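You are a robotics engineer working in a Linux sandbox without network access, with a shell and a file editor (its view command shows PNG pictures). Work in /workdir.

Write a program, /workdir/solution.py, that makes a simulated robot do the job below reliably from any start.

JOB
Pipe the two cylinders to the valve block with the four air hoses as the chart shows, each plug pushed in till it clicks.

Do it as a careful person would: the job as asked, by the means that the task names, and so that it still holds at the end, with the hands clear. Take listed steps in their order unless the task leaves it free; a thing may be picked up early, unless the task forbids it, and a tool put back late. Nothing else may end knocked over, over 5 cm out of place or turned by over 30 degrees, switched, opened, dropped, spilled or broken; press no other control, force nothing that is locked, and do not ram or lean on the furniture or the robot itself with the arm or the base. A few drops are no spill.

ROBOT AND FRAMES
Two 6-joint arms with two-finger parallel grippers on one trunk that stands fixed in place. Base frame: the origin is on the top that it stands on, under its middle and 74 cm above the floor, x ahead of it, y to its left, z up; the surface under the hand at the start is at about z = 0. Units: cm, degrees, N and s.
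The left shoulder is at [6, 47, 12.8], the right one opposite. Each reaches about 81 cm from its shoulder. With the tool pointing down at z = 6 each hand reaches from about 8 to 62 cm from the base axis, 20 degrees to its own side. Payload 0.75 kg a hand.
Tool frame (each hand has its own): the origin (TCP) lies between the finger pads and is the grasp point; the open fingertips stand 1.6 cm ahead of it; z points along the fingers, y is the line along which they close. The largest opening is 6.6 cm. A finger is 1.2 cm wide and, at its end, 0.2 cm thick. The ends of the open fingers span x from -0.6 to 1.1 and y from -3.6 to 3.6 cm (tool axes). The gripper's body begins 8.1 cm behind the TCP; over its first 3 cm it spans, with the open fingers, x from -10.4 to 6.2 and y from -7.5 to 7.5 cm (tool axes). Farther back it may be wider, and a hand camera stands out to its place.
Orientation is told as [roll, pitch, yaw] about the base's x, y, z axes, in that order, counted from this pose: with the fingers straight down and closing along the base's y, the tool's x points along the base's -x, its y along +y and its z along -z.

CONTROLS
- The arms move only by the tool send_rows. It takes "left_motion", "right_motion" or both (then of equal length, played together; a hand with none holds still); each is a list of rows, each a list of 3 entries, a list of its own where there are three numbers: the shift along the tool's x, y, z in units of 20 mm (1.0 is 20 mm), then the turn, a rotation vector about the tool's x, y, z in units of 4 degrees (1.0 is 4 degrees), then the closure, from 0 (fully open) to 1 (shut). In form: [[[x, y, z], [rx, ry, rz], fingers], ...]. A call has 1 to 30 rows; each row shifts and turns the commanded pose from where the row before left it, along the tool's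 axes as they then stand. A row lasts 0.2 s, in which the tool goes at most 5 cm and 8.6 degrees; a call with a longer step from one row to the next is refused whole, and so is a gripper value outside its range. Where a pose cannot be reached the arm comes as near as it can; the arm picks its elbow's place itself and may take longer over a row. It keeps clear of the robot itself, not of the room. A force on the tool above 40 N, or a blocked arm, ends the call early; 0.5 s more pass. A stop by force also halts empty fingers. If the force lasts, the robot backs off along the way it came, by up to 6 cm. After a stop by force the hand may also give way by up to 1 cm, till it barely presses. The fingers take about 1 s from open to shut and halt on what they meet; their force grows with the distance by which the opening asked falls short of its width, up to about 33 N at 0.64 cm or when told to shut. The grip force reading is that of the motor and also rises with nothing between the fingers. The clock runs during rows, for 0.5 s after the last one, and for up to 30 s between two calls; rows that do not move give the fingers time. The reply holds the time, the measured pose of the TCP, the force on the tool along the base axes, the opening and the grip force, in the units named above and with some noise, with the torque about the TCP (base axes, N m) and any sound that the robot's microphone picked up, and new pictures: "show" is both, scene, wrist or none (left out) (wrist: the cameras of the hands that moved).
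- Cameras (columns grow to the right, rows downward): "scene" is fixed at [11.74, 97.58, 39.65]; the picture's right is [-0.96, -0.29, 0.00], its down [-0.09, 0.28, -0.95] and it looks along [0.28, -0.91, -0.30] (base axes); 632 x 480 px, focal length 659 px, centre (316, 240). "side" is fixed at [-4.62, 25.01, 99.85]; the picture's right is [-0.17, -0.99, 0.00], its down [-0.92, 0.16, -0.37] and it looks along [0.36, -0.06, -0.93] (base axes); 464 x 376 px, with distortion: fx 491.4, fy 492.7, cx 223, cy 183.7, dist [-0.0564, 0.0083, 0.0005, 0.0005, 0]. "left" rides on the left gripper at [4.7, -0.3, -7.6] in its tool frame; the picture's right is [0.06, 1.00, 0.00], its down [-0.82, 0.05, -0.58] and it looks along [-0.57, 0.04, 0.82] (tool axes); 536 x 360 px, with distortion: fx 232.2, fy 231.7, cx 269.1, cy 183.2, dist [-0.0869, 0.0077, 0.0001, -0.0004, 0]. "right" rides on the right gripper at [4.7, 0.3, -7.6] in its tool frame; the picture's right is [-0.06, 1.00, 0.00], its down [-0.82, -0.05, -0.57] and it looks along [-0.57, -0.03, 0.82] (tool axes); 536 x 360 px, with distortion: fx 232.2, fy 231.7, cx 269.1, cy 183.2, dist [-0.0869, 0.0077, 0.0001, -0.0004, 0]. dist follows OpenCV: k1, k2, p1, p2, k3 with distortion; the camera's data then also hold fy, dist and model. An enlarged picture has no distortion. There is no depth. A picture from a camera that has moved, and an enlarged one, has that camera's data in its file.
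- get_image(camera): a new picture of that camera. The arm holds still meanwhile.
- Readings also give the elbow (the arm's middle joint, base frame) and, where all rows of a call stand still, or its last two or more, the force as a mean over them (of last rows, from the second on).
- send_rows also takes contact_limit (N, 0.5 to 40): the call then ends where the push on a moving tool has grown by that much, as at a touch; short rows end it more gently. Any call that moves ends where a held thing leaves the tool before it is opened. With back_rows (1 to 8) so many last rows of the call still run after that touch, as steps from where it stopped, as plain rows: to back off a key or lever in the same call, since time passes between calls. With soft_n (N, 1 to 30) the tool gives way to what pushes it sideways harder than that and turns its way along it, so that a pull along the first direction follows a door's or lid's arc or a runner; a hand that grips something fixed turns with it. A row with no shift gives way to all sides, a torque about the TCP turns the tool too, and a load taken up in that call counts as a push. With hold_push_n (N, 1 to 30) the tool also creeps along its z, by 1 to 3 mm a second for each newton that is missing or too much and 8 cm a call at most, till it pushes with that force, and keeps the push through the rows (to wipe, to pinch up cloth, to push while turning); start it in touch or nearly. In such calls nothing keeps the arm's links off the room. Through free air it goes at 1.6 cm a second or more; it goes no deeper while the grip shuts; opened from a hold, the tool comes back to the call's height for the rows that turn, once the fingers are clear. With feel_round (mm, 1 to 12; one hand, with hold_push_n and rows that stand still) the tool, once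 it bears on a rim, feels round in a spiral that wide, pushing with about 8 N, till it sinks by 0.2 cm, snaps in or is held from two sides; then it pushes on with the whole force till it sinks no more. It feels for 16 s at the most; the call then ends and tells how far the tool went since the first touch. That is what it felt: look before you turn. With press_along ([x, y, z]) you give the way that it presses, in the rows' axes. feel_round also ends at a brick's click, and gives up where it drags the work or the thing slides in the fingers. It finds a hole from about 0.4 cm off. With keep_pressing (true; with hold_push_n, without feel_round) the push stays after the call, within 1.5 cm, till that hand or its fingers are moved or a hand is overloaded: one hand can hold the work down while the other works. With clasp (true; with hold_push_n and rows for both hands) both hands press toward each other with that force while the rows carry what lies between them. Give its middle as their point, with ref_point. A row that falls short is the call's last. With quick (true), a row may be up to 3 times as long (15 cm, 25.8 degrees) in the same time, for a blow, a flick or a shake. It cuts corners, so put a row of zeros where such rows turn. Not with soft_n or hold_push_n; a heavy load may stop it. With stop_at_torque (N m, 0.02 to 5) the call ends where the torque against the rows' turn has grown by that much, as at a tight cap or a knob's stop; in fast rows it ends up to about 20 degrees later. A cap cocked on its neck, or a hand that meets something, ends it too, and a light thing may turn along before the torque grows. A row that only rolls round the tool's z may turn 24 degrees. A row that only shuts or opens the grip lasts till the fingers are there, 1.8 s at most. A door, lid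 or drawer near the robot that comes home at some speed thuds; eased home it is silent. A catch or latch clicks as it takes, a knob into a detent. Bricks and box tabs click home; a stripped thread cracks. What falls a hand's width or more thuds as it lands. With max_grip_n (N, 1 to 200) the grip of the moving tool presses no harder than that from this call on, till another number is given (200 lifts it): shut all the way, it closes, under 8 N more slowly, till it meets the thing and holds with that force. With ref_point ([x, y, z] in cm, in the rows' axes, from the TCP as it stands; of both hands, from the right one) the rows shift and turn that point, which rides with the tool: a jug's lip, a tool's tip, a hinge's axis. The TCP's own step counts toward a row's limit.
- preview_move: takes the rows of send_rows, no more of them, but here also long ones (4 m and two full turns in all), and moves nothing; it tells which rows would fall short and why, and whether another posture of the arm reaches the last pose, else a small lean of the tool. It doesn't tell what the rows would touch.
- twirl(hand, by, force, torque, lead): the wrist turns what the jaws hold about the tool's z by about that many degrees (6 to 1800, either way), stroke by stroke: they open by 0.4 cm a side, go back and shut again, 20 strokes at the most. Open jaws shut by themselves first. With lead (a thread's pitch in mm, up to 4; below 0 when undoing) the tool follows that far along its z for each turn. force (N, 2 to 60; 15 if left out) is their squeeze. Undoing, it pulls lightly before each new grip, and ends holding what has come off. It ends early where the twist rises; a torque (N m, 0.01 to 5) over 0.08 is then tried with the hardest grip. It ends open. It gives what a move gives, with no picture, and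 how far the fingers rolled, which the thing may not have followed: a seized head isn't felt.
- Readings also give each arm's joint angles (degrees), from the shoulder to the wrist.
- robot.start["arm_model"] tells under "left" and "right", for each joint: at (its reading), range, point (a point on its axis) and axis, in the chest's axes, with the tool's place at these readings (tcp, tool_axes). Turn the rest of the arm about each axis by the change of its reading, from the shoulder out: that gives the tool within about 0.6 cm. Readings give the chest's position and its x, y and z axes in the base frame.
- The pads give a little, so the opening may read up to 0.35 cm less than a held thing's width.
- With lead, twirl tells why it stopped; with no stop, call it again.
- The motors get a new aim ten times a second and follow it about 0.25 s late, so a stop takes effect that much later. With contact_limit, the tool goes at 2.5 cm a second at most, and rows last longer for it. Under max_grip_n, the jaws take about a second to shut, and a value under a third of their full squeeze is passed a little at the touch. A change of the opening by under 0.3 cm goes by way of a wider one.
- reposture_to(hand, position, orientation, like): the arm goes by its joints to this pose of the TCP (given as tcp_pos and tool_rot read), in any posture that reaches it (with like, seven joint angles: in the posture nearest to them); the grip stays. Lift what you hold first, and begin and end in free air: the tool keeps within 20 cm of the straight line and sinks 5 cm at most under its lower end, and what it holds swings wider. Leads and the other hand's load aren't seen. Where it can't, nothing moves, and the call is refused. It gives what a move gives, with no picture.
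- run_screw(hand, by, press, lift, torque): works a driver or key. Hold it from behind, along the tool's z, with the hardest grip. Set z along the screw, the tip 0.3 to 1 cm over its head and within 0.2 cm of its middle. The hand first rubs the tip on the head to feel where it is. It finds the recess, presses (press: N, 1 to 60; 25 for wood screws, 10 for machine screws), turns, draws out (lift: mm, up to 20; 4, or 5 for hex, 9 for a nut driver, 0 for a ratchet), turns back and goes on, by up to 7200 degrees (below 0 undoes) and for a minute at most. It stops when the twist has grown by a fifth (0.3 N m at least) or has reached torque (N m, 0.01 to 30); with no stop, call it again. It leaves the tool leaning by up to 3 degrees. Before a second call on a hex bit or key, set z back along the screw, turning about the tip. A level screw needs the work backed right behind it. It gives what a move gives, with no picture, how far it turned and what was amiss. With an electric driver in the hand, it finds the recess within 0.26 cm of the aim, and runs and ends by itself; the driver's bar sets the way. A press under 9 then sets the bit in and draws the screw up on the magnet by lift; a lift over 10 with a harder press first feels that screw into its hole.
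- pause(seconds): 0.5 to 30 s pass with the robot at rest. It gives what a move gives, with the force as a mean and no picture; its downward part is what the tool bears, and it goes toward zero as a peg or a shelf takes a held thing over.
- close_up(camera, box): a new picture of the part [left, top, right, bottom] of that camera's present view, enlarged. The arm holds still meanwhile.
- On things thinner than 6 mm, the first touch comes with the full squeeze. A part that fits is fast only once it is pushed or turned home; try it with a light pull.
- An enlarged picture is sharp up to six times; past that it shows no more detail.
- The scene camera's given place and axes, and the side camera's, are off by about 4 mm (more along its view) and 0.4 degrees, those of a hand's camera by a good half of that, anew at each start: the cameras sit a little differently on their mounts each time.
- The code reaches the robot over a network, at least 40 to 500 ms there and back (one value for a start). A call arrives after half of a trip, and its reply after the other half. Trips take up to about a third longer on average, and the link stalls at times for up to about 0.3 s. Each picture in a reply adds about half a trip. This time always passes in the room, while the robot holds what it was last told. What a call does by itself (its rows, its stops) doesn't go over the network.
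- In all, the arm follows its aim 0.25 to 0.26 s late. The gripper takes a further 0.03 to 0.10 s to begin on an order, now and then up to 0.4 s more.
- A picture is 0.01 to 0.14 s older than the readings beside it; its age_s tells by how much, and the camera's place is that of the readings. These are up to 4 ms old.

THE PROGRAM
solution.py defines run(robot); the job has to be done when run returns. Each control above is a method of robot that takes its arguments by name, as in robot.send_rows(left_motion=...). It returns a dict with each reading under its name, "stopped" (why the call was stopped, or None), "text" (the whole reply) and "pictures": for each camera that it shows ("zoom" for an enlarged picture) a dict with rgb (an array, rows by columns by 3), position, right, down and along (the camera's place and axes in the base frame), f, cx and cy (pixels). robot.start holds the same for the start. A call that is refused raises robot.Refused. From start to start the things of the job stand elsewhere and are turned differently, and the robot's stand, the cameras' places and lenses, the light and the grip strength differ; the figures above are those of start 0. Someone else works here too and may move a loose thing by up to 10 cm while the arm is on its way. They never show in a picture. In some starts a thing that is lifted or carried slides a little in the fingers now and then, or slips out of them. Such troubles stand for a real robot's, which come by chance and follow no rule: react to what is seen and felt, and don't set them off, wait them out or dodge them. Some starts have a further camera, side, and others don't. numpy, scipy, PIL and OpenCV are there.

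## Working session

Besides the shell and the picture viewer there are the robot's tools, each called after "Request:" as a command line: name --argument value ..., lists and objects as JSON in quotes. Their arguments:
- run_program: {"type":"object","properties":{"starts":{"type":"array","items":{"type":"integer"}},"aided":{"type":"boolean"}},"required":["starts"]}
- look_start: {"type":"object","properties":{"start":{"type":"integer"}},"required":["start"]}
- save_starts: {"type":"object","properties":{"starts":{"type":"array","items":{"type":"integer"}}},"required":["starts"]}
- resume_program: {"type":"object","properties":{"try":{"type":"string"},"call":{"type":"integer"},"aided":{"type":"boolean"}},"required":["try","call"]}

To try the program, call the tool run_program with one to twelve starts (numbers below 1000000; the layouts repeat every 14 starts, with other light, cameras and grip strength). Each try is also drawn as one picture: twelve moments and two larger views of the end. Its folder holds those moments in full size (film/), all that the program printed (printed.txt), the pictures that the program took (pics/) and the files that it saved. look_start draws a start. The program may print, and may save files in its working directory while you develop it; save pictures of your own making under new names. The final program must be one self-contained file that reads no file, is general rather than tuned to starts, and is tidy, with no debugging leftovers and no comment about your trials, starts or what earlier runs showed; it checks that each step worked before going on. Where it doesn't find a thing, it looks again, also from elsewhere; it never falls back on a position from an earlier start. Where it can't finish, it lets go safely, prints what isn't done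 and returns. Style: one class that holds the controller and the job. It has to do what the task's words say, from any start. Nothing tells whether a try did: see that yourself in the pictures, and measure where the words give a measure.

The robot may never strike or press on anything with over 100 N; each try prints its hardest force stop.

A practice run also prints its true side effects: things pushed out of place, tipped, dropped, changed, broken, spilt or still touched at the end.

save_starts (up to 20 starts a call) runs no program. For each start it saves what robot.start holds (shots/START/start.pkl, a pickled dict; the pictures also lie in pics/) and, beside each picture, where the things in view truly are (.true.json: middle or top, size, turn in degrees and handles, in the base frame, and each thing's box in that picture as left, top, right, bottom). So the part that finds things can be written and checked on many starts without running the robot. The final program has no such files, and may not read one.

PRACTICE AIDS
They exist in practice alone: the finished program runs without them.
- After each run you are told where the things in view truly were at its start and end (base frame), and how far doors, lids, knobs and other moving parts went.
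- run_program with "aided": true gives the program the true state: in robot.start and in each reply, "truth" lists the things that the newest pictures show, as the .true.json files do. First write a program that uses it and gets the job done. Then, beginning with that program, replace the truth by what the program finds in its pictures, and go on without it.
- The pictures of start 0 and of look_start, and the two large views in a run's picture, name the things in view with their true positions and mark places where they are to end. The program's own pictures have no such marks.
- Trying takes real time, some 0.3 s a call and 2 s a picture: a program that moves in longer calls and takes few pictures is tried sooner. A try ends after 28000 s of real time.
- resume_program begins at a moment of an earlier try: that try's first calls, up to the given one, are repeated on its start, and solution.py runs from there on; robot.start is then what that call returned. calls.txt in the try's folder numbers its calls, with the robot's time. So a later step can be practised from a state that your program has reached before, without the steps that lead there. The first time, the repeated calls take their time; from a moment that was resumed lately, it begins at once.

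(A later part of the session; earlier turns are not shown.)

```bash
cd /workdir/dev; sed -n 1,440p p4_job.py
```

```text
from p3_arm import *


class Job(Arm):

    # The chart

    def on_chart(self, spots):
        """Points of the board, given as (to the left, up the board)."""
        place, axes = self.board()
        return place + np.insert(spots, 0, 0, axis=-1) @ axes.T

    def chart_trials(self, view, spots, around, reach, count):
        """Trial poses of the chart, and for each the pixels at which the spots of the board would show."""
        trials = around + lattice(*np.c_[np.negative(reach), reach], (count, count, count))
        local = np.insert(spots.reshape(-1, 2), 0, 0, axis=-1) @ spin(1, CHART_LEAN).T
        turns = Rotation.from_rotvec(trials * UP, degrees=True).as_matrix()
        points = (trials * (1 - UP))[:, None] + local @ turns.transpose(0, 2, 1)
        return trials, project(view, self.origin + points @ self.plate_axes.T)

    def sight_dots(self, view):
        """Finds the chart by its eight dots and returns the colour of each port, or None."""
        inks = np.dstack([cv2.GaussianBlur(tint(view.rgb, colour)[1], (0, 0), view.focal[0] / 130) for colour in COLOURS])
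        probes = np.array(list(CHART_DOTS.values()))[:, None] + [[0, 0], [0.9, 0.9], [0.9, -0.9], [-0.9, 0.9], [-0.9, -0.9]]
        best = self.chart
        for reach, count in (((9, 9, 24), 25), ((1, 1, 4), 11)):
            trials, pixels = self.chart_trials(view, probes, best, reach, count)
            seen = sample(inks, pixels).reshape(len(trials), 2, 4, 5, 4)
            dots = seen[..., 0, :] - seen[..., 1:, :].mean(-2)
            winner = dots.max(2).sum((1, 2)).argmax()
            best = trials[winner]
        picks = [linear_sum_assignment(-group) for group in dots[winner]]
        weakest = min(group[pick].min() for group, pick in zip(dots[winner], picks))
        self.note('chart', best, round(weakest, 2))
        if weakest < 0.35:
            return None
        self.chart = best
        return dict(zip(CHART_DOTS, (COLOURS[k] for pick in picks for k in pick[1])))

    def read_chart(self):
        for pose in self.reachable(CHART_POSES):
            self.travel(pose)
            colours = self.sight_dots(self.look(self.on_chart(np.array([0.0, 17.0])), 1.4))
            if colours:
                return colours
        raise RuntimeError('the chart could not be read')

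    def trace_chart(self, views):
        """Measures the chart's pose more closely, on the lower border of the bright board."""
        border = np.array([(y, 0.45, 0, 1) for y in range(-20, 21)]
                          + [(side * CHART_HALF_WIDTH, up, -side, 0) for side in (-1, 1) for up in range(1, 11)])
        for reach, gap in (((2, 2, 4), 0.4), ((0.4, 0.4, 0.8), 0.15)):
            probes = np.array([border[:, :2] + border[:, 2:] * gap, border[:, :2] - border[:, 2:] * gap])
            scores = 0
            for view in views:
                trials, pixels = self.chart_trials(view, probes, self.chart, reach, 17)
                light = np.log(cv2.GaussianBlur(view.rgb.mean(-1), (0, 0), 0.8) + 10)
                shown = in_picture(view, pixels) & (sample(covered(view, self.fingers_in(view), 6), pixels) < 0.5)
                inner, outer = np.split(np.where(shown, sample(light, pixels), np.nan), 2, axis=1)
                scores = scores + np.nansum(np.clip(inner - outer, -0.4, 0.4), axis=1)
            self.chart = trials[scores.argmax()]
        self.note('traced', self.chart, round(scores.max(), 1))

    def chart_floor(self):
        """The middle of the chart's lower edge, and level axes: backward, to the left and up."""
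        place, axes = self.board()
        return place, axes @ spin(1, -CHART_LEAN)

    def caught_hoses(self):
        """Colour and side of each plug that lies behind the line of the chart's lower edge: its hose may run under it."""
        views = []
        self.closure = 0.0
        for pose in self.reachable(EDGE_POSES):
            self.travel(*self.rise(), pose)
            views.append(self.look())
        self.trace_chart(views)
        place, axes = self.chart_floor()
        caught = set()
        for view in views:
            for colour in set(COLOURS) - set(self.seated.values()):
                for score, centre, _ in self.loose_plugs(view, colour):
                    behind, aside, _ = (centre - place) @ axes
                    if score > 0.75 and -0.5 < behind < 12 and abs(aside) < CHART_HALF_WIDTH + 12:
                        self.note('edge', colour, round(score, 2), behind, aside)
                        caught.add((colour, np.sign(aside)))
        return sorted(caught)

    # Freeing a hose that is caught under the board

    def find_catch(self, view, colour, cell=0.08):
        """Where a hose goes in under the board, and places to take it as (cost, spot, way). None if it lies free."""
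        place, axes = self.chart_floor()
        back, aside = np.meshgrid(np.arange(-14, -0.05, cell), np.arange(-38, 38, cell))
        floor = place + np.dstack([back, aside, np.full_like(back, HOSE_RADIUS)]) @ axes.T
        pixels = project(view, floor)
        shown = in_picture(view, pixels) & (sample(covered(view, self.fingers_in(view), 3), pixels) < 0.5)
        inks = {ink: ndimage.binary_opening(shown & (sample(tint(view.rgb, ink)[1], pixels) > least))
                for ink, least in zip(COLOURS, (0.95, 0.45, 0.45, 0.45))}
        mask = inks.pop(colour)
        self.dbg = sample(view.rgb, pixels), mask, inks
        touching = mask & (back > -0.45) & (abs(aside) < CHART_HALF_WIDTH - 0.2)
        if not touching.any():
            return None
        hose, others = floor[mask], floor[np.any(list(inks.values()), 0)]

        def around(points, spot, radius):
            return points[np.linalg.norm(points - spot, axis=1) < radius]

        one_sided, entry = max(((np.linalg.norm(around(hose, end, 2).mean(0) - end), end)
                                for end in floor[touching][[0, -1]]), key=lambda end: end[0])
        self.note('catch', round(one_sided, 2), (entry - place) @ axes)
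        if one_sided < 0.6:
            return None
        holds = []
        for point in around(hose, entry, 15.5)[::30]:
            piece = around(hose, point, 1.3)
            spot = piece.mean(0)
            _, spreads, ways = np.linalg.svd(piece - spot, full_matrices=False)
            reach, gap = np.linalg.norm(spot - entry), np.linalg.norm(others - spot, axis=1).min(initial=1.2)
            if len(piece) > 100 and spreads[0] > 3 * spreads[1] and reach > 5:
                holds.append((-gap - 0.1 * reach, spot, ways[0] * np.sign(ways[0] @ (spot - entry))))
        return entry, sorted(holds, key=lambda hold: hold[0])

    def look_for_catch(self, colour):
        """Looks along this arm's half of the board, and again from further out if the hose shows no end there."""
        self.closure = 0.0
        for aside in (8, 16):
            poses = list(self.reachable((self.chart[0] - back, self.sign * (aside + out), 21, self.sign * yaw, tilt)
                                        for back, out, yaw, tilt in CATCH_POSES))
            self.travel(*poses[:1])
            view = self.look()
            for _ in range(2):
                self.trace_chart([view])
            catch = self.find_catch(view, colour)
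            if catch:
                return catch
        return None

    def towing(self, spot, height, heading):
        """A pose that holds the hose over a spot, with its loose end toward heading, or None."""
        turns = [grip_axes(level(heading), np.cross(level(heading), UP), angle) for angle in range(GRIP_ANGLE, 121, 10)]
        poses = [(np.r_[spot[:2], height] - axes[:, 2] * GRIP_AHEAD, axes) for axes in turns]
        poses = [pose for pose in poses if self.posture(*pose) is not None]
        return max(poses, key=lambda pose: min(self.room(*pose, 1)[0], 1.5), default=None)

    def tow(self, *steps):
        self.travel(*filter(None, (self.towing(*step) for step in steps)), arches=(0,))

    def take_hose(self, entry, holds, outward):
        """Takes the hose and carries it round its entry till it lies back on itself. Returns where it was taken."""
        for _, spot, way in holds:
            reach = np.linalg.norm(spot - entry)
            swing = (heading_of(spot - entry) - outward + 180) % 360 - 180
            steps = [(entry + level(outward + swing * share) * reach * 0.8, reach * 0.3, outward + swing * share)
                     for share in (0.75, 0.6, 0.4) if abs(swing) > 50]
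            steps.append((entry + self.chart_floor()[1] @ [-4.5, self.sign * reach * 0.75, 0], TOW_HEIGHT, outward))
            grasp = self.plan_grasp(spot + UP * 0.3, way, 1.0)
            if grasp is None or abs(grasp.skew) > 12 or not all(self.towing(*step) for step in steps[-2:]):
                continue
            self.note('hold', (spot - self.origin) @ self.plate_axes, way, grasp.cost)
            self.closure = 1 - 1.3 / FULL_OPENING
            self.travel((grasp.place + UP * 7, grasp.axes))
            self.line(grasp.place + UP * 2.2, grasp.axes, step=1.0)
            self.set_down(UP * GRIP_AHEAD, spot + UP * 0.15)
            self.grip(0)
            self.relax()
            self.shift(UP * 1.5)
            if not 0.07 < self.opening() < 1:
                break
            self.tow(*steps)
            return spot
        raise RuntimeError('the hose could not be taken')

    def pinch_poses(self):
        """Poses above this arm's side edge of the board, beside it and round it."""
        backward, _, upward = self.board()[1].T
        axes = spin(2, self.sign * 7) @ frame_of(-upward, backward * self.sign)
        around = self.on_chart(np.array([self.sign * (CHART_HALF_WIDTH - 3.5), 10.5]))
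        beside = around - axes[:, 2] * 9.5
        return (beside + [-4, 0, 9], axes), (beside, axes), (around, axes)

    def hold_chart(self, poses):
        """Pinches the board's edge, and leans down and outward on it."""
        self.closure = 0.0
        self.travel(poses[0])
        for pose in poses[1:]:
            self.line(*pose, step=1.5)
        self.grip(0)
        if self.opening() < 0.12:
            raise RuntimeError('the chart could not be held')
        self.lead(self.lag + [-3.5 * self.sign, 3, 0, 0, 0, 0])

    def leave_chart(self, poses):
        """Sets the chart back where it was taken and lets go of it."""
        self.relax()
        self.line(*poses[2], step=1.0)
        self.grip(FULL_OPENING)
        self.line(*poses[1], step=1.5)
        self.travel(poses[0])
        self.rest()

    def haul(self, heading, far):
        """Pulls the held hose until it gives, rocking it where it sticks, and rising over what lies beyond the
        edge of the work. Tells whether it came free."""
        way, start = level(heading), self.where(UP * GRIP_AHEAD)
        strained = slack = stuck = 0
        for _ in range(60):
            pull, gone = -self.force() @ way, (self.where(UP * GRIP_AHEAD) - start) @ way
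            strained, slack, stuck = max(strained, pull), (slack + 1) * (pull < 8), (stuck + 1) * (pull > 19)
            self.note('haul', round(gone, 1), round(pull, 1), self.opening(), self.other.opening())
            step = way * (gone + np.clip((23 - pull) / 4, -0.5, 2)) + np.cross(way, UP) * -self.sign * 2.5 * (stuck > 1)
            beyond = WORK_EDGE - 1 - self.plate_spot(start + step)[1]
            pose = self.towing(start + step, TOW_HEIGHT + np.clip(1.5 * beyond, 0, 5.5), heading)
            if pose is None or self.opening() < 0.04 or slack > 2 and (strained > 10 or gone > far):
                break
            self.line(*pose, step=1.0)
            self.shot()
        self.relax()
        return slack > 0 and self.opening() > 0.04

    def draw_out(self, entry, holds):
        """A caught hose sticks fast along its length, but slides sideways when it is pulled back on itself.
        So this hand draws it off the board's corner while the other holds the chart, then lays it down in front."""
        place, axes = self.chart_floor()
        ahead, out = heading_of(axes[:, 0]), axes[:, 1] * self.sign
        corner = place + out * CHART_HALF_WIDTH
        outward, inward = ahead + self.sign * (90 + PULL_ANGLE), ahead - self.sign * 95
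        spot = self.take_hose(entry, holds, outward)
        reach, left = np.linalg.norm(spot - entry), np.linalg.norm(corner - entry)
        self.shot()
        self.other.chart = self.chart
        poses = self.other.pinch_poses()
        try:
            self.other.hold_chart(poses)
            self.shot()
            free = self.haul(outward, reach * 0.3 + left + 8)
            if free:
                clear = corner - axes[:, 0] * 14 + out * 10
                self.tow((clear + out * 4, 25, ahead + 180 - self.sign * 55), (clear, 38, ahead + 180 - self.sign * 15))
                self.shot()
        finally:
            self.other.leave_chart(poses)
        if free:
            lays = [(corner - out * far - axes[:, 0] * 6, 1.2, inward) for far in (32, 26, 20, 14)]
            self.tow((clear - out * 16, 22, inward - self.sign * 35), *[lay for lay in lays if self.towing(*lay)][:1])
        else:
            self.tow((corner + out * 4 - axes[:, 0] * 8, 1.2, outward))

    def free_hose(self, colour):
        """Tells whether the hose lies free."""
        if not self.sightings:
            self.other.rest()
            self.find_plate(self.reachable(RIGHT_PLATE_POSES))
        for _ in range(4):
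            catch = self.look_for_catch(colour)
            if catch is None:
                return True
            try:
                self.draw_out(*catch)
            except self.troubles as trouble:
                self.report(trouble)
                self.relax()
            self.grip(2)
            self.shift(UP * 8)
        return self.look_for_catch(colour) is None

    def rest(self):
        self.closure = 0.0
        self.travel(*self.rise(), (np.array([25, 40 * self.sign, 25]), FINGERS_DOWN))

    def shot(self):
        pass

    # Taking a plug

    def fingers_in(self, view):
        return view.tool[0] + finger_points(self.opening()) @ view.tool[1].T

    def loose_plugs(self, view, colour):
        corners = self.on_chart(lattice((-CHART_HALF_WIDTH, CHART_HALF_WIDTH), (0.6, CHART_LENGTH), (0, 0), (9, 9, 1))[:, :2])
        ports = [self.port(name) + box_corners([-0.9, 0.9, -0.9, 0.9, -0.5, 2.8 * (name in self.seated)]) for name in PORTS]
        hidden = np.maximum(covered(view, [corners, *ports]), covered(view, self.fingers_in(view), 3))
        fittings = covered(view, [self.origin + box_corners(box) @ self.plate_axes.T for box in FITTINGS])
        self.dbg = hidden
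        plugs = []
        for score, centre, along in find_lying_plugs(view, colour, hidden, fittings):
            raised = centre + (view.place - centre) * FITTINGS[0, 5] / (view.place - centre)[2]
            spot = self.plate_spot(raised)[:2]
            on_plate = (spot > FITTINGS[0, 0:4:2] - 1).all() and (spot < FITTINGS[0, 1:4:2] + 1).all()
            plugs.append((score, raised if on_plate else centre, along))
        return plugs

    def plan_grasp(self, centre, along, least_opening=2.0, angles=FIRM_ANGLES):
        """The easiest way to take a lying plug, or None. The jaws may stand skew; they turn the plug as they shut."""
        best = None
        for skew, angle, lean in product((0, 12, -12, 22, -22, 32, -32, 42, -42), angles, (0, 8, -8, 16, -16)):
            cost = abs(angle - GRIP_ANGLE) * 0.15 * (angle in FIRM_ANGLES) + lean ** 2 * 0.012 + abs(skew) * 0.1
            if best and cost >= best.cost:
                continue
            opening, aim = least_opening + abs(skew) * 0.04, spin(2, skew) @ along
            axes = turn(aim, lean) @ grip_axes(aim, np.cross(aim, UP), angle)
            place = centre - along * 0.15 - axes[:, 2] * GRIP_AHEAD
            if any(self.posture(place + UP * z, axes) is None for z in (0, 7)):
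                continue
            body, fingers = np.min([self.room(place + UP * z, axes, opening) for z in (0.3, 1.2, 2.1)], 0)
            cost += 3 * max(0, 1.4 - body) + 3 * max(0, 0.6 - fingers)
            if body > 0.5 and fingers > 0.1 and (best is None or cost < best.cost):
                best = SimpleNamespace(cost=cost, place=place, axes=axes, opening=opening, skew=skew, angle=angle)
        return best

    def plan_any_grasp(self, centre, along):
        """A firm grasp, which will do for plugging in, or else one that serves to lay the plug down elsewhere."""
        for way, angles in ((1, FIRM_ANGLES), (1, OTHER_ANGLES), (-1, (GRIP_ANGLE, *OTHER_ANGLES))):
            grasp = self.plan_grasp(centre, along * way, angles=angles)
            if grasp:
                grasp.way, grasp.firm = way, angles == FIRM_ANGLES
                return grasp
        return None

    def rise(self):
        place, axes = self.pose()
        for height in (TRAVEL_HEIGHT, 17, 14, 11):
            goal = np.r_[place[:2], height]
            if place[2] < height - 1 and self.posture(goal, axes) is not None:
                return [(goal, axes)]
        return []

    def measure_lying(self, colour, centre, along, doubt):
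        """Measures a plug from close by, and how much of other hoses lies beside its barrel, ahead of it and behind."""
        view = self.look(centre, 3)
        hulls = [cv2.convexHull(project(view, finger[:12]).astype(np.float32)) for finger in self.fingers_in(view)]
        fit = fit_lying_plug(view, colour, centre, along, doubt, hulls)
        if fit.support < 0.18 or fit.centre[2] < -0.5:
            self.note('lying', None, view=view, fits=[fit])
            return None
        fit.along = unit(fit.along * (1 - UP))
        axes = frame_of(fit.along, np.cross(UP, fit.along))
        free = 1 - covered(view, [*self.fingers_in(view), fit.centre + turned(BARREL) @ axes.T], 3)
        inks = {other: tint(view.rgb, other)[1] * free for other in COLOURS[1:]}

        def clutter(lengthwise, across, colours):
            spots = fit.centre + lattice(lengthwise, across, (-0.35, -0.35), (9, 25, 1)) @ axes.T
            seen = np.max([sample(inks[other], project(view, spots.reshape(25, 9, 3))) for other in colours], 0)
            return (seen > 0.5).mean() * np.ptp(across)

        others = [other for other in inks if other != colour]
        fit.beside = clutter((-0.9, 0.9), (-1.4, 1.4), others)
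        fit.ahead, fit.behind = clutter((2.3, 3.3), (-0.7, 0.7), others), clutter((-3.3, -2.3), (-0.7, 0.7), others)
        self.note('lying', fit.centre, fit.along, round(fit.support, 2), 'clutter', np.array([fit.beside, fit.ahead, fit.behind]), view=view, fits=[fit])
        return fit

    def part_hoses(self, plug, ends):
        """Sets the nearly shut fingers down at one end of a plug and opens them, to sweep other hoses aside.
        Returns the end at which that could be done: 1 for the pin's, -1 for the hose's, else None."""
        for end, opening in product(ends, (3.6, 2.4)):
            grasp = self.plan_grasp(plug.centre + plug.along * (3.05 * end + 0.15), plug.along, opening)
            if grasp and abs(grasp.skew) < 15 and np.linalg.norm(turn_between(self.pose()[1], grasp.axes)) < 45:
                self.closure = 1 - 0.7 / FULL_OPENING
                self.line(grasp.place + UP * 2.2, grasp.axes, step=1.0)
                self.set_down(UP * GRIP_AHEAD, grasp.place + grasp.axes[:, 2] * GRIP_AHEAD)
                self.grip(opening + 0.8)
                self.shift(UP * 4)
                return end
        return None

    def set_down(self, point, aim):
        """Lowers the fingers in steps, and no further than to where they meet something."""
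        self.creep(point, aim + UP, 0.4, within=0.15, tries=2)
        for height in (0.6, 0, -0.05):
            if self.force()[2] < 13:
                self.nudge(point, aim + UP * height - self.where(point))
        self.note('down', self.where(point) - aim)
        if (self.where(point) - aim)[2] > 0.8:
            raise RuntimeError('the fingers are blocked on their way down')

    def close_in(self, colour, centre, along):
        """Brings the open hand over a plug and measures it from there. It may have been moved meanwhile."""
        parted = []
        for _ in range(7):
            grasp = self.plan_any_grasp(centre, along)
            if grasp is None:
                return None
            self.closure = 0.0
            far = np.linalg.norm(self.pose()[0] - centre) > 12
            self.travel(*(self.rise() if far else []), (grasp.place + UP * 7, grasp.axes))
            seen = [(score - 0.03 * np.linalg.norm(at - centre), at, way)
                    for score, at, way in self.loose_plugs(self.look(), colour)]
            score, at, way = max(seen, key=lambda plug: plug[0], default=(0, centre, along))
            self.note('near', round(score, 2), at, way)
            if score < 0.55:
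                return None
            if np.linalg.norm(at - centre) < 2 and angle_between(way, along) < 25:
                plug = self.measure_lying(colour, at, way, 0.6)
                if plug is None or plug.beside < 0.06 or len(parted) > 2:
                    return plug
                ends = (-1, 1) if plug.ahead > plug.behind + 0.05 else (1, -1)
                parted.append(self.part_hoses(plug, sorted(ends, key=parted.count)))
                if parted[-1] is None:
                    return plug
            centre, along = at, way
        return None

    def check_hold(self, colour, view=None):
        """Measures the plug between the fingers, and notes which other hoses show right beside it."""
        if not 0.95 < self.opening() < 1.4:
            raise RuntimeError('the plug is not between the fingers')
        view = self.in_hand(view or self.look(self.where(HELD_CENTRE), 2.5))
        fit = fit_held_plug(view, colour, self.held.centre, self.held.along)
        fit.tip = fit.centre + fit.along * PLUG_HALF
        fit.shallow = (fit.centre - HELD_CENTRE) @ np.cross(HELD_ALONG, np.eye(3)[1])
        barrel = [fit.centre + turned(BARREL) @ frame_of(fit.along, np.eye(3)[1]).T]
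        inside, round_it = covered(view, barrel) > 0, covered(view, barrel, 18) > 0
        inks = {ink: tint(view.rgb, ink)[1] > 0.5 for ink in COLOURS}
        fit.company = {ink for ink in COLOURS[1:] if ink != colour and inks[ink][round_it].sum() > 120}
        self.note('held', fit.centre - HELD_CENTRE, round(angle_between(fit.along, UP), 1), round(fit.along[1] * 57, 1), np.array([fit.support, fit.metal, fit.shallow, inks[colour][inside].mean()]), fit.company or '', view=view, fits=[fit])
        if fit.support < 0.15 or inks[colour][inside].mean() < 0.25:
            raise RuntimeError('the plug is not seen between the fingers')
        off = np.linalg.norm(fit.centre - HELD_CENTRE - HELD_ALONG * 0.25)
        if not 38 < angle_between(fit.along, UP) < 85 or off > 0.8:
            raise RuntimeError('the plug has slipped in the fingers')
        self.held = fit

    def expect_hold(self):
        self.held = SimpleNamespace(centre=HELD_CENTRE, along=HELD_ALONG, tip=HELD_CENTRE + HELD_ALONG * PLUG_HALF)

    def carries_other_hose(self, colour, along):
        """Tells whether a hose that shows beside the lifted plug stays there when the hand moves."""
        company = self.held.company
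        aside = np.cross(UP, along)
        for step in (aside * np.sign(-aside[0]) * 2.5 + UP, UP * 2 - along * 2.5, aside * np.sign(aside[0]) * 1.5 + UP * 2):
            if company:
                self.shift(step)
                self.check_hold(colour)
                company = company & self.held.company
        return bool(company)

    def take(self, colour, plug, choosy):
        """Picks a plug up and returns the grasp."""
        grasp = self.plan_any_grasp(plug.centre, plug.along)
        if grasp is None:
```

```bash
cd /workdir/dev; sed -n 441,900p p4_job.py
```

```text
            raise RuntimeError('the plug is out of reach')
        self.note('grasp', round(grasp.cost, 1), grasp.skew, grasp.angle, grasp.way)
        if np.linalg.norm(turn_between(self.pose()[1], grasp.axes)) > 35:
            self.travel((grasp.place + UP * 7, grasp.axes))
        self.closure = 1 - grasp.opening / FULL_OPENING
        self.line(grasp.place + UP * 2.2, grasp.axes, step=1.0)
        closer = self.measure_lying(colour, plug.centre, plug.along, 0.3)
        centre = closer.centre if closer and closer.support > 0.6 * plug.support else plug.centre
        self.set_down(UP * GRIP_AHEAD, np.r_[centre[:2], max(centre[2], 0.4)] - plug.along * 0.15)
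        self.grip(0)
        self.shift(UP * 7)
        if not grasp.firm:
            return grasp
        self.expect_hold()
        self.check_hold(colour)
        if self.pops or choosy and self.carries_other_hose(colour, plug.along):
            self.shift(UP * (centre[2] + 2 - self.where(HELD_CENTRE)[2]))
            self.grip(4)
            raise RuntimeError('another hose was taken along')
        if choosy and self.held.shallow > 0.3:
            raise RuntimeError('the plug is not held well')
        return grasp

    def sighted_plugs(self, colour):
        """Loose plugs of a colour that the hand can take, as seen from one place after another. A hose is best
        begun at its left end, away from the finished loops. A plug that was twice tried in vain is passed over."""
        anchors = [self.port(name) for name in self.seated if self.seated[name] == colour]
        awkward = []
        for pose in self.reachable(SURVEY_POSES):
            self.closure = 0.0
            self.travel(*self.rise(), pose)
            handy = []
            for score, centre, along in self.loose_plugs(self.look(), colour)[:4]:
                y = self.plate_spot(centre)[1]
                tries = sum(np.linalg.norm(centre - spot) < 1.2 for spot in self.tried)
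                tethered = all(np.linalg.norm(centre - anchor) < HOSE_LENGTH for anchor in anchors)
                grasp = score > 0.7 and y > WORK_EDGE and tries < 2 and tethered and self.plan_any_grasp(centre, along)
                if score > 0.62: self.note('plug', round(score, 2), self.plate_spot(centre), round(heading_of(along)), tries, grasp and (round(grasp.cost, 1), grasp.firm))
                if grasp:
                    rank = min(score, 1.05) + 0.003 * y - 0.02 * grasp.cost - 0.2 * tries - 0.1 * (not grasp.firm)
                    easy = (anchors or y > LOOPS_EDGE) and (grasp.firm or score > 0.95)
                    (handy if easy else awkward).append((rank, centre, along))
            yield from sorted(handy, key=lambda plug: plug[0])[-1:]
        yield from sorted(awkward, key=lambda plug: plug[0])[-1:]

    def find_plug(self, colour):
        for _, centre, along in self.sighted_plugs(colour):
            self.tried.append(centre)
            plug = self.close_in(colour, centre, along)
            if plug:
                return plug
        self.tried.clear()
        return None

    def first_reachable(self, poses):
        for pose in poses:
            if self.posture(*pose) is not None and min(self.room(*pose, 3)) > 1:
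                return [pose]
        return []

    def waypoints(self, *spots):
        """Poses over the plate, each moved ahead or tilted as far as its reach needs."""
        return [pose for spot in spots for pose in self.first_reachable(
            self.over_plate(*np.add(spot, (dx, 0, 0, 0, tilt))) for dx in (0, 2, 4, 7) for tilt in (0, 8, 16))]

    def slide_out(self):
        """Poses that draw a hose from under the others and lift it: lengthwise to the left, though not over the
        table's edge, or else forward from under the finished loops."""
        place, axes = self.pose()
        x, y, _ = self.plate_spot(place)
        if y < LOOPS_EDGE:
            return [pose for z in (10, 24) for pose in self.first_reachable(
                (self.on_plate(ahead, y, z), axes) for ahead in (23, 21, 19, x))]
        return self.waypoints((np.clip(x, 14, 20), 44, 4.5, -90, -30), (np.clip(x, 14, 20) - 2, 37, 24, -90, -30))

    def swing_tail(self, name, *first):
        """Lifts the hose till it hangs. Returns the poses that then trail it toward a port, taut,
        so that its free end comes to lie where the hand can take it."""
        *hang, heading = TRAILS[name]
        yaw, trail = min(heading, 52), PORTS[name] + level(heading)[:2] * 16
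        self.travel(*first, *self.waypoints((13, 26, 39, -20, 20), (*hang, 37, yaw, 22)))
        return self.waypoints((*trail, max(22, 37 - 0.45 * np.linalg.norm(hang - trail)), yaw, 22))

    def lift_tail(self, name, anchor):
        """Poses that carry the free end of a hose, whose other end is in the port anchor, over the finished loops."""
        place, axes = self.pose()
        place = place + level(heading_of(self.port(anchor) - place)) * 6
        return (self.first_reachable((np.r_[place[:2], z], axes) for z in (TRAVEL_HEIGHT, 17, 14))
                + self.first_reachable([self.hover(self.port(name), self.plan_entry(name), 13)]))

    # Plugging in

    def entry_axes(self, heading):
        return grip_axes(-UP, np.cross(UP, level(heading))) @ grip_axes(self.held.along, np.eye(3)[1]).T

    def plan_entry(self, name, near=None):
        """The heading of the hand for pushing the held plug straight down into a port."""
        best = None
        wanted, weight = (-100 if name.startswith('LID') else -25, 0.02) if near is None else (near, 0.06)
        for heading in range(-120, 46, 5):
            axes = self.entry_axes(heading)
            place = self.port(name) + UP * 1.2 - axes @ self.held.centre
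            back = place - axes[:, 2] * 4
            postures = [self.posture(spot, axes) for spot in (place, back, back + UP * 9, place + UP * 10)]
            if any(q is None for q in postures):
                continue
            body, fingers = self.room(place, axes, 2.4)
            cost = (abs(heading - wanted) * weight + 2 * max(0, 2.5 - body) + 3 * max(0, 0.6 - fingers)
                    + max(0, 1.5 - self.room(back, axes, 2.4)[0]) + 0.1 * max(0, 35 - postures[0][4]))
            if body > 0.3 and fingers > 0 and (best is None or cost < best[0]):
                best = cost, heading
        self.note('entry', name, best)
        if best is None:
            raise RuntimeError('the plug sits too awkwardly in the fingers')
        return best[1]

    def hover(self, top, heading, height):
        axes = self.entry_axes(heading)
        return top + UP * height - axes @ self.held.tip, axes

    def sight_port(self, name, top, doubt):
        """Measures the held plug and the port under it in one picture and returns the port's middle."""
        view = self.look((self.where(self.held.centre - self.held.along) + top) / 2, 2.2)
        self.check_hold(self.wanted[name], view)
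        fit = fit_port(view, top, doubt, self.held.hulls)
        self.note('port', fit.centre - self.port(name), round(fit.support, 2), 'tip', self.where(self.held.tip) - fit.centre, 'tilt', self.pose()[1] @ self.held.along * 57, view=view, fits=[self.held, fit])
        return fit.centre if fit.support > 0.3 else top

    def enter(self, top):
        """Lowers the pin into the port, feeling round for it if need be. Tells whether it is in."""
        tip = self.held.tip
        for step in (0.45 - self.depth(top), 0.25, 0.25, 0.25):
            self.follow([self.joints() + self.dip(tip)[1] * step])
            self.note('sunk', self.where(tip) - top)
            if self.depth(top) > 0.3 or self.force()[2] > 5.5:
                break
        if self.depth(top) < 0.3:
            self.call('send_rows', left_motion=[[[0, 0, 0], [0, 0, 0], 1]] * 5, hold_push_n=7, feel_round=3,
                      press_along=(self.reading()[1].T @ -UP).tolist())
            self.lag = np.zeros(6)
            self.note('FELT', self.where(tip) - top)
        miss = self.where(tip) - top
        return miss[2] < -0.3 and np.hypot(*miss[:2]) < 0.6

    def bear(self, start, push):
        """Bears straight down on the held plug with a force, or pulls it up. The joints are soft: each is led by
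        as much as its share of the load bends it, and only the shoulder moves on from the posture start."""
        shoulder = np.eye(6)[1]
        heights = [(place + axes @ self.held.tip)[2] for place, axes in map(self.forward, [start, *(start + np.eye(6) / 10)])]
        levers = (heights[0] - np.array(heights[1:])) / np.radians(10)
        self.lead((start - self.joints()) * (1 - shoulder) + np.sign(push) * JOINT_PLAY * shoulder
                  + push * levers / JOINT_STIFFNESS)

    def depth(self, top):
        return (top - self.where(self.held.tip))[2]

    def press(self, top, clicks):
        """Presses the plug till it has clicked and is home."""
        start, since_click = self.joints(), 0
        for push in (8, 12, 15, 18, 20, 22, 24):
            clicked = self.clicks > clicks
            if self.depth(top) > (0.93 if clicked else 1.3) or since_click > 1:
                break
            self.bear(start, push)
            since_click += clicked and push > 8
            self.note('push', push, self.where(self.held.tip) - top, self.joints() - start, clicked)

    def pull_up(self, top):
        start = self.joints()
        for pull in (8, 14, 19, 24, 27, 30):
            if self.depth(top) > 0.3:
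                self.bear(start, -pull)
        self.relax()
        if self.depth(top) > 0.3:
            raise RuntimeError('the plug does not come out')
        for _ in range(2):
            self.nudge(self.held.tip, UP * np.clip(self.depth(top) + 1.4, 0, 1.2))

    def release(self, name):
        self.seated[name] = self.wanted[name]
        self.tried.clear()
        self.grip(2.4)
        self.shift(-self.pose()[1][:, 2] * 4, step=1.5)
        self.shift(UP * 9)

    def insert(self, name, via):
        heading = self.plan_entry(name)
        top = self.port(name)
        place, axes = self.hover(top, heading, 9)
        self.travel(*via, (place - level(heading) * 2, axes))
        self.check_hold(self.wanted[name])
        earlier, heading = heading, self.plan_entry(name, heading)
        if abs(heading - earlier) > 10:
            self.travel(self.hover(top, heading, 9))
        self.line(*self.hover(top, heading, 1.8), step=2.0)
        clicks = self.clicks
        for _ in range(3):
            top = self.sight_port(name, top, 0.6)
            if angle_between(self.pose()[1] @ self.held.along, -UP) > 3:
                self.line(*self.hover(top, heading, 1.2), step=1.0)
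            self.creep(self.held.tip, top, 0.7, within=0.2, tries=3)
            top = self.sight_port(name, top, 0.3)
            self.creep(self.held.tip, top, 0.35)
            self.note('aim', self.where(self.held.tip) - top)
            if self.enter(top):
                self.press(top, clicks)
            self.note('RESULT', name, self.clicks > clicks, self.where(self.held.tip) - top, self.lag)
            self.relax()
            if self.clicks > clicks:
                break
            self.sight_port(name, top, 0.3)
            self.pull_up(top)
        else:
            raise RuntimeError(f'the plug did not click into {name}')
        self.release(name)

    # Checking and mending

    def check_port(self, name):
        """Tells whether the right plug stands in a port, and whether it is home. Looks from several sides if not."""
        shows = []
        spots = [(*(PORTS[name] - level(yaw)[:2] * 17.5), TRAVEL_HEIGHT, yaw, 5) for yaw in CHECK_HEADINGS]
        for pose in self.reachable(spots):
            if min(self.room(*pose, 1)) < 2:
                continue
            self.closure = 1 - 1 / FULL_OPENING
            self.travel(*self.rise(), pose)
            view = self.look(self.port(name) + UP, 5)
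            seen = colour_over_port(view, self.wanted[name], self.port(name), (0.32, 0.38, 0.44, 0.5, 1.7, 2.0, 2.3))
            self.note('check', name, seen, round(angle_between(view.place - self.port(name), UP)), view=view)
            shows.append(seen[4:].min() > 0.6)
            if any(shows) and seen[:4].min() > 0.6:
                return True, True
        return sum(shows) >= min(max(len(shows), 1), 2), False

    def take_standing(self, name):
        """Takes the plug that stands in a port, the way it was put there."""
        self.expect_hold()
        top = self.port(name)
        place, axes = self.hover(top, self.plan_entry(name), -0.7)
        back = place - axes[:, 2] * 4
        self.closure = 1 - 2.4 / FULL_OPENING
        self.travel(*self.rise(), (back + UP * 9, axes))
        self.line(back, axes, step=1.5)
        self.line(place, axes, step=1.0)
        self.creep(self.held.tip, top - UP * 0.7, 0, within=0.12, tries=4)
        self.grip(0)
        self.relax()
        self.check_hold(self.wanted[name])

    def reseat(self, name):
        self.seated.pop(name, None)
        try:
            self.take_standing(name)
            self.press(self.port(name), self.clicks)
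        finally:
            self.relax()
            self.release(name)

    def replug(self, name):
        """Lays a hose's free end out afresh, by way of the end that is in a port."""
        self.seated.pop(name)
        try:
            self.take_standing(name)
            self.pull_up(self.port(name))
            self.check_hold(self.wanted[name])
        except RuntimeError:
            self.relax()
            self.release(name)
            raise
        self.pops = 0
        self.insert(name, self.swing_tail(name, *self.rise()))

    # The job

    def anchor(self, name):
        """The port that already holds the other end of a port's hose, or None."""
        return next((other for other in self.seated if other != name and self.seated[other] == self.wanted[name]), None)

    def lay_down(self, name, x, way=1, angle=GRIP_ANGLE):
        """Lays a port's plug down where it is easy to take, pointing to the left."""
        anchor = self.anchor(name)
        y, heading = (min(PORTS[anchor][1] + 22, 33), 65) if anchor else (33, 90)
        yaw = heading - 180 * (way > 0)
        self.travel(*self.rise(), *self.waypoints(*((x, y, z, yaw, angle - 90) for z in (TRAVEL_HEIGHT, 2.2))))
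        self.grip(2.4)
        self.shift(UP * 6)

    def let_go(self, name, x):
        """Lays down a plug that the hand may hold, and leaves the hand open in free air."""
        with suppress(*self.troubles):
            self.relax()
            if self.closure == 1 and self.opening() > 0.8:
                return self.lay_down(name, x)
        with suppress(*self.troubles):
            self.grip(2.4)
            self.shift(UP * 6)

    def stray_hoses(self, names):
        """Those of the ports whose hose shows no plug to the left of where the loops will hang."""
        self.closure = 0.0
        for pose in self.reachable(SURVEY_POSES[:3]):
            if names:
                self.travel(*self.rise(), pose)
                view = self.look()
                names = [name for name in names if not any(
                    score > 0.8 and self.plate_spot(centre)[1] > LOOPS_EDGE
                    for score, centre, _ in self.loose_plugs(view, self.wanted[name]))]
        return names

    def gather(self, names):
        """Draws stray hoses over to the left before further loops are made over them."""
        for name in self.stray_hoses(names):
            self.note('STRAY', name)
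            for x in (18, 15, 21):
                try:
                    plug = self.find_plug(self.wanted[name])
                    if plug and self.plate_spot(plug.centre)[1] < LOOPS_EDGE:
                        grasp = self.take(self.wanted[name], plug, True)
                        self.travel(*self.slide_out())
                        self.lay_down(name, x, grasp.way, grasp.angle)
                    break
                except self.troubles as trouble:
                    self.report(trouble)
                    self.let_go(name, x)

    def connect(self, name, attempt):
        colour, anchor, x = self.wanted[name], self.anchor(name), (18, 15, 21)[attempt % 3]
        try:
            plug = self.find_plug(colour)
            if plug:
                grasp = self.take(colour, plug, attempt < CHOOSY_ATTEMPTS)
                if not grasp.firm:
                    self.lay_down(name, x, grasp.way, grasp.angle)
                elif anchor:
                    self.insert(name, self.lift_tail(name, anchor))
                else:
                    self.insert(name, self.swing_tail(name, *self.slide_out()))
            elif self.check_port(name)[0]:
                self.reseat(name)
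            elif anchor and self.check_port(anchor)[0]:
                self.replug(anchor)
            elif anchor:
                del self.seated[anchor]
            else:
                raise RuntimeError(f'no {colour} plug was found within reach')
        except self.troubles as trouble:
            self.report(trouble)
            self.let_go(name, x)

    def connect_all(self, stuck):
        """Does one hose after the other, and goes back to any that was heard to come out again."""
        colours = [self.wanted[name] for name in ORDER]
        names = sorted(ORDER, key=lambda name: colours.index(self.wanted[name]))
        attempts = Counter(dict.fromkeys(stuck, ATTEMPTS))
        while True:
            if self.pops:
                self.pops = 0
                self.seated = {name: colour for name, colour in self.seated.items() if self.check_port(name)[0]}
            left = [name for name in names if name not in self.seated and attempts[self.wanted[name]] < ATTEMPTS]
            if not left:
                return
            colour = self.wanted[left[0]]
            if not attempts[colour]:
                self.gather([name for name in names[::2] if name in left[1:] and not self.anchor(name)])
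            self.connect(left[0], attempts[colour])
            attempts[colour] += 1

    def check_all(self):
        """Looks at each port, presses a raised plug home again, and returns the ports that are not right."""
        wrong = []
        for name in sorted(PORTS, key=lambda name: PORTS[name][1]):
            stands, home = self.check_port(name)
            if stands and not home:
                try:
                    self.reseat(name)
                except self.troubles as trouble:
                    self.report(trouble)
                stands, home = self.check_port(name)
            self.seated.pop(name, None)
            if stands:
                self.seated[name] = self.wanted[name]
            if not home:
                wrong.append(name)
        return wrong

    def survey(self):
        self.other.line(np.array([25, -40, 25.0]), FINGERS_DOWN)
        self.find_plate((np.array([x, y, 30.0]), FINGERS_DOWN) for x, y in PLATE_SPOTS)
        self.other.adopt(np.r_[np.zeros(11), self.calibration[11:]])
        self.wanted = self.read_chart()

    def free_hoses(self):
        """Returns the colours of the hoses that stay caught."""
        stuck = []
        for colour, side in self.caught_hoses():
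            arm = self if side == self.sign else self.other
            arm.chart = self.chart
            try:
                if not arm.free_hose(colour):
                    stuck.append(colour)
            finally:
                self.chart = arm.chart
                if arm is self.other:
                    arm.rest()
        return stuck

    def run(self):
        wrong = None
        for _ in range(4):
            try:
                if not self.wanted:
                    self.survey()
                wrong = None
                self.connect_all(self.free_hoses())
                wrong = self.check_all()
                if not wrong:
                    break
            except self.troubles as trouble:
                self.report(trouble)
                self.relax()
        for arm in (self.other, self):
            with suppress(*self.troubles):
                arm.rest()
        print('DONE', self.seated, self.pops)
        if wrong is None:
            wrong = [name for name in PORTS if name not in self.seated]
        if wrong:
            print('Not done: the plugs for', ', '.join(wrong))
```

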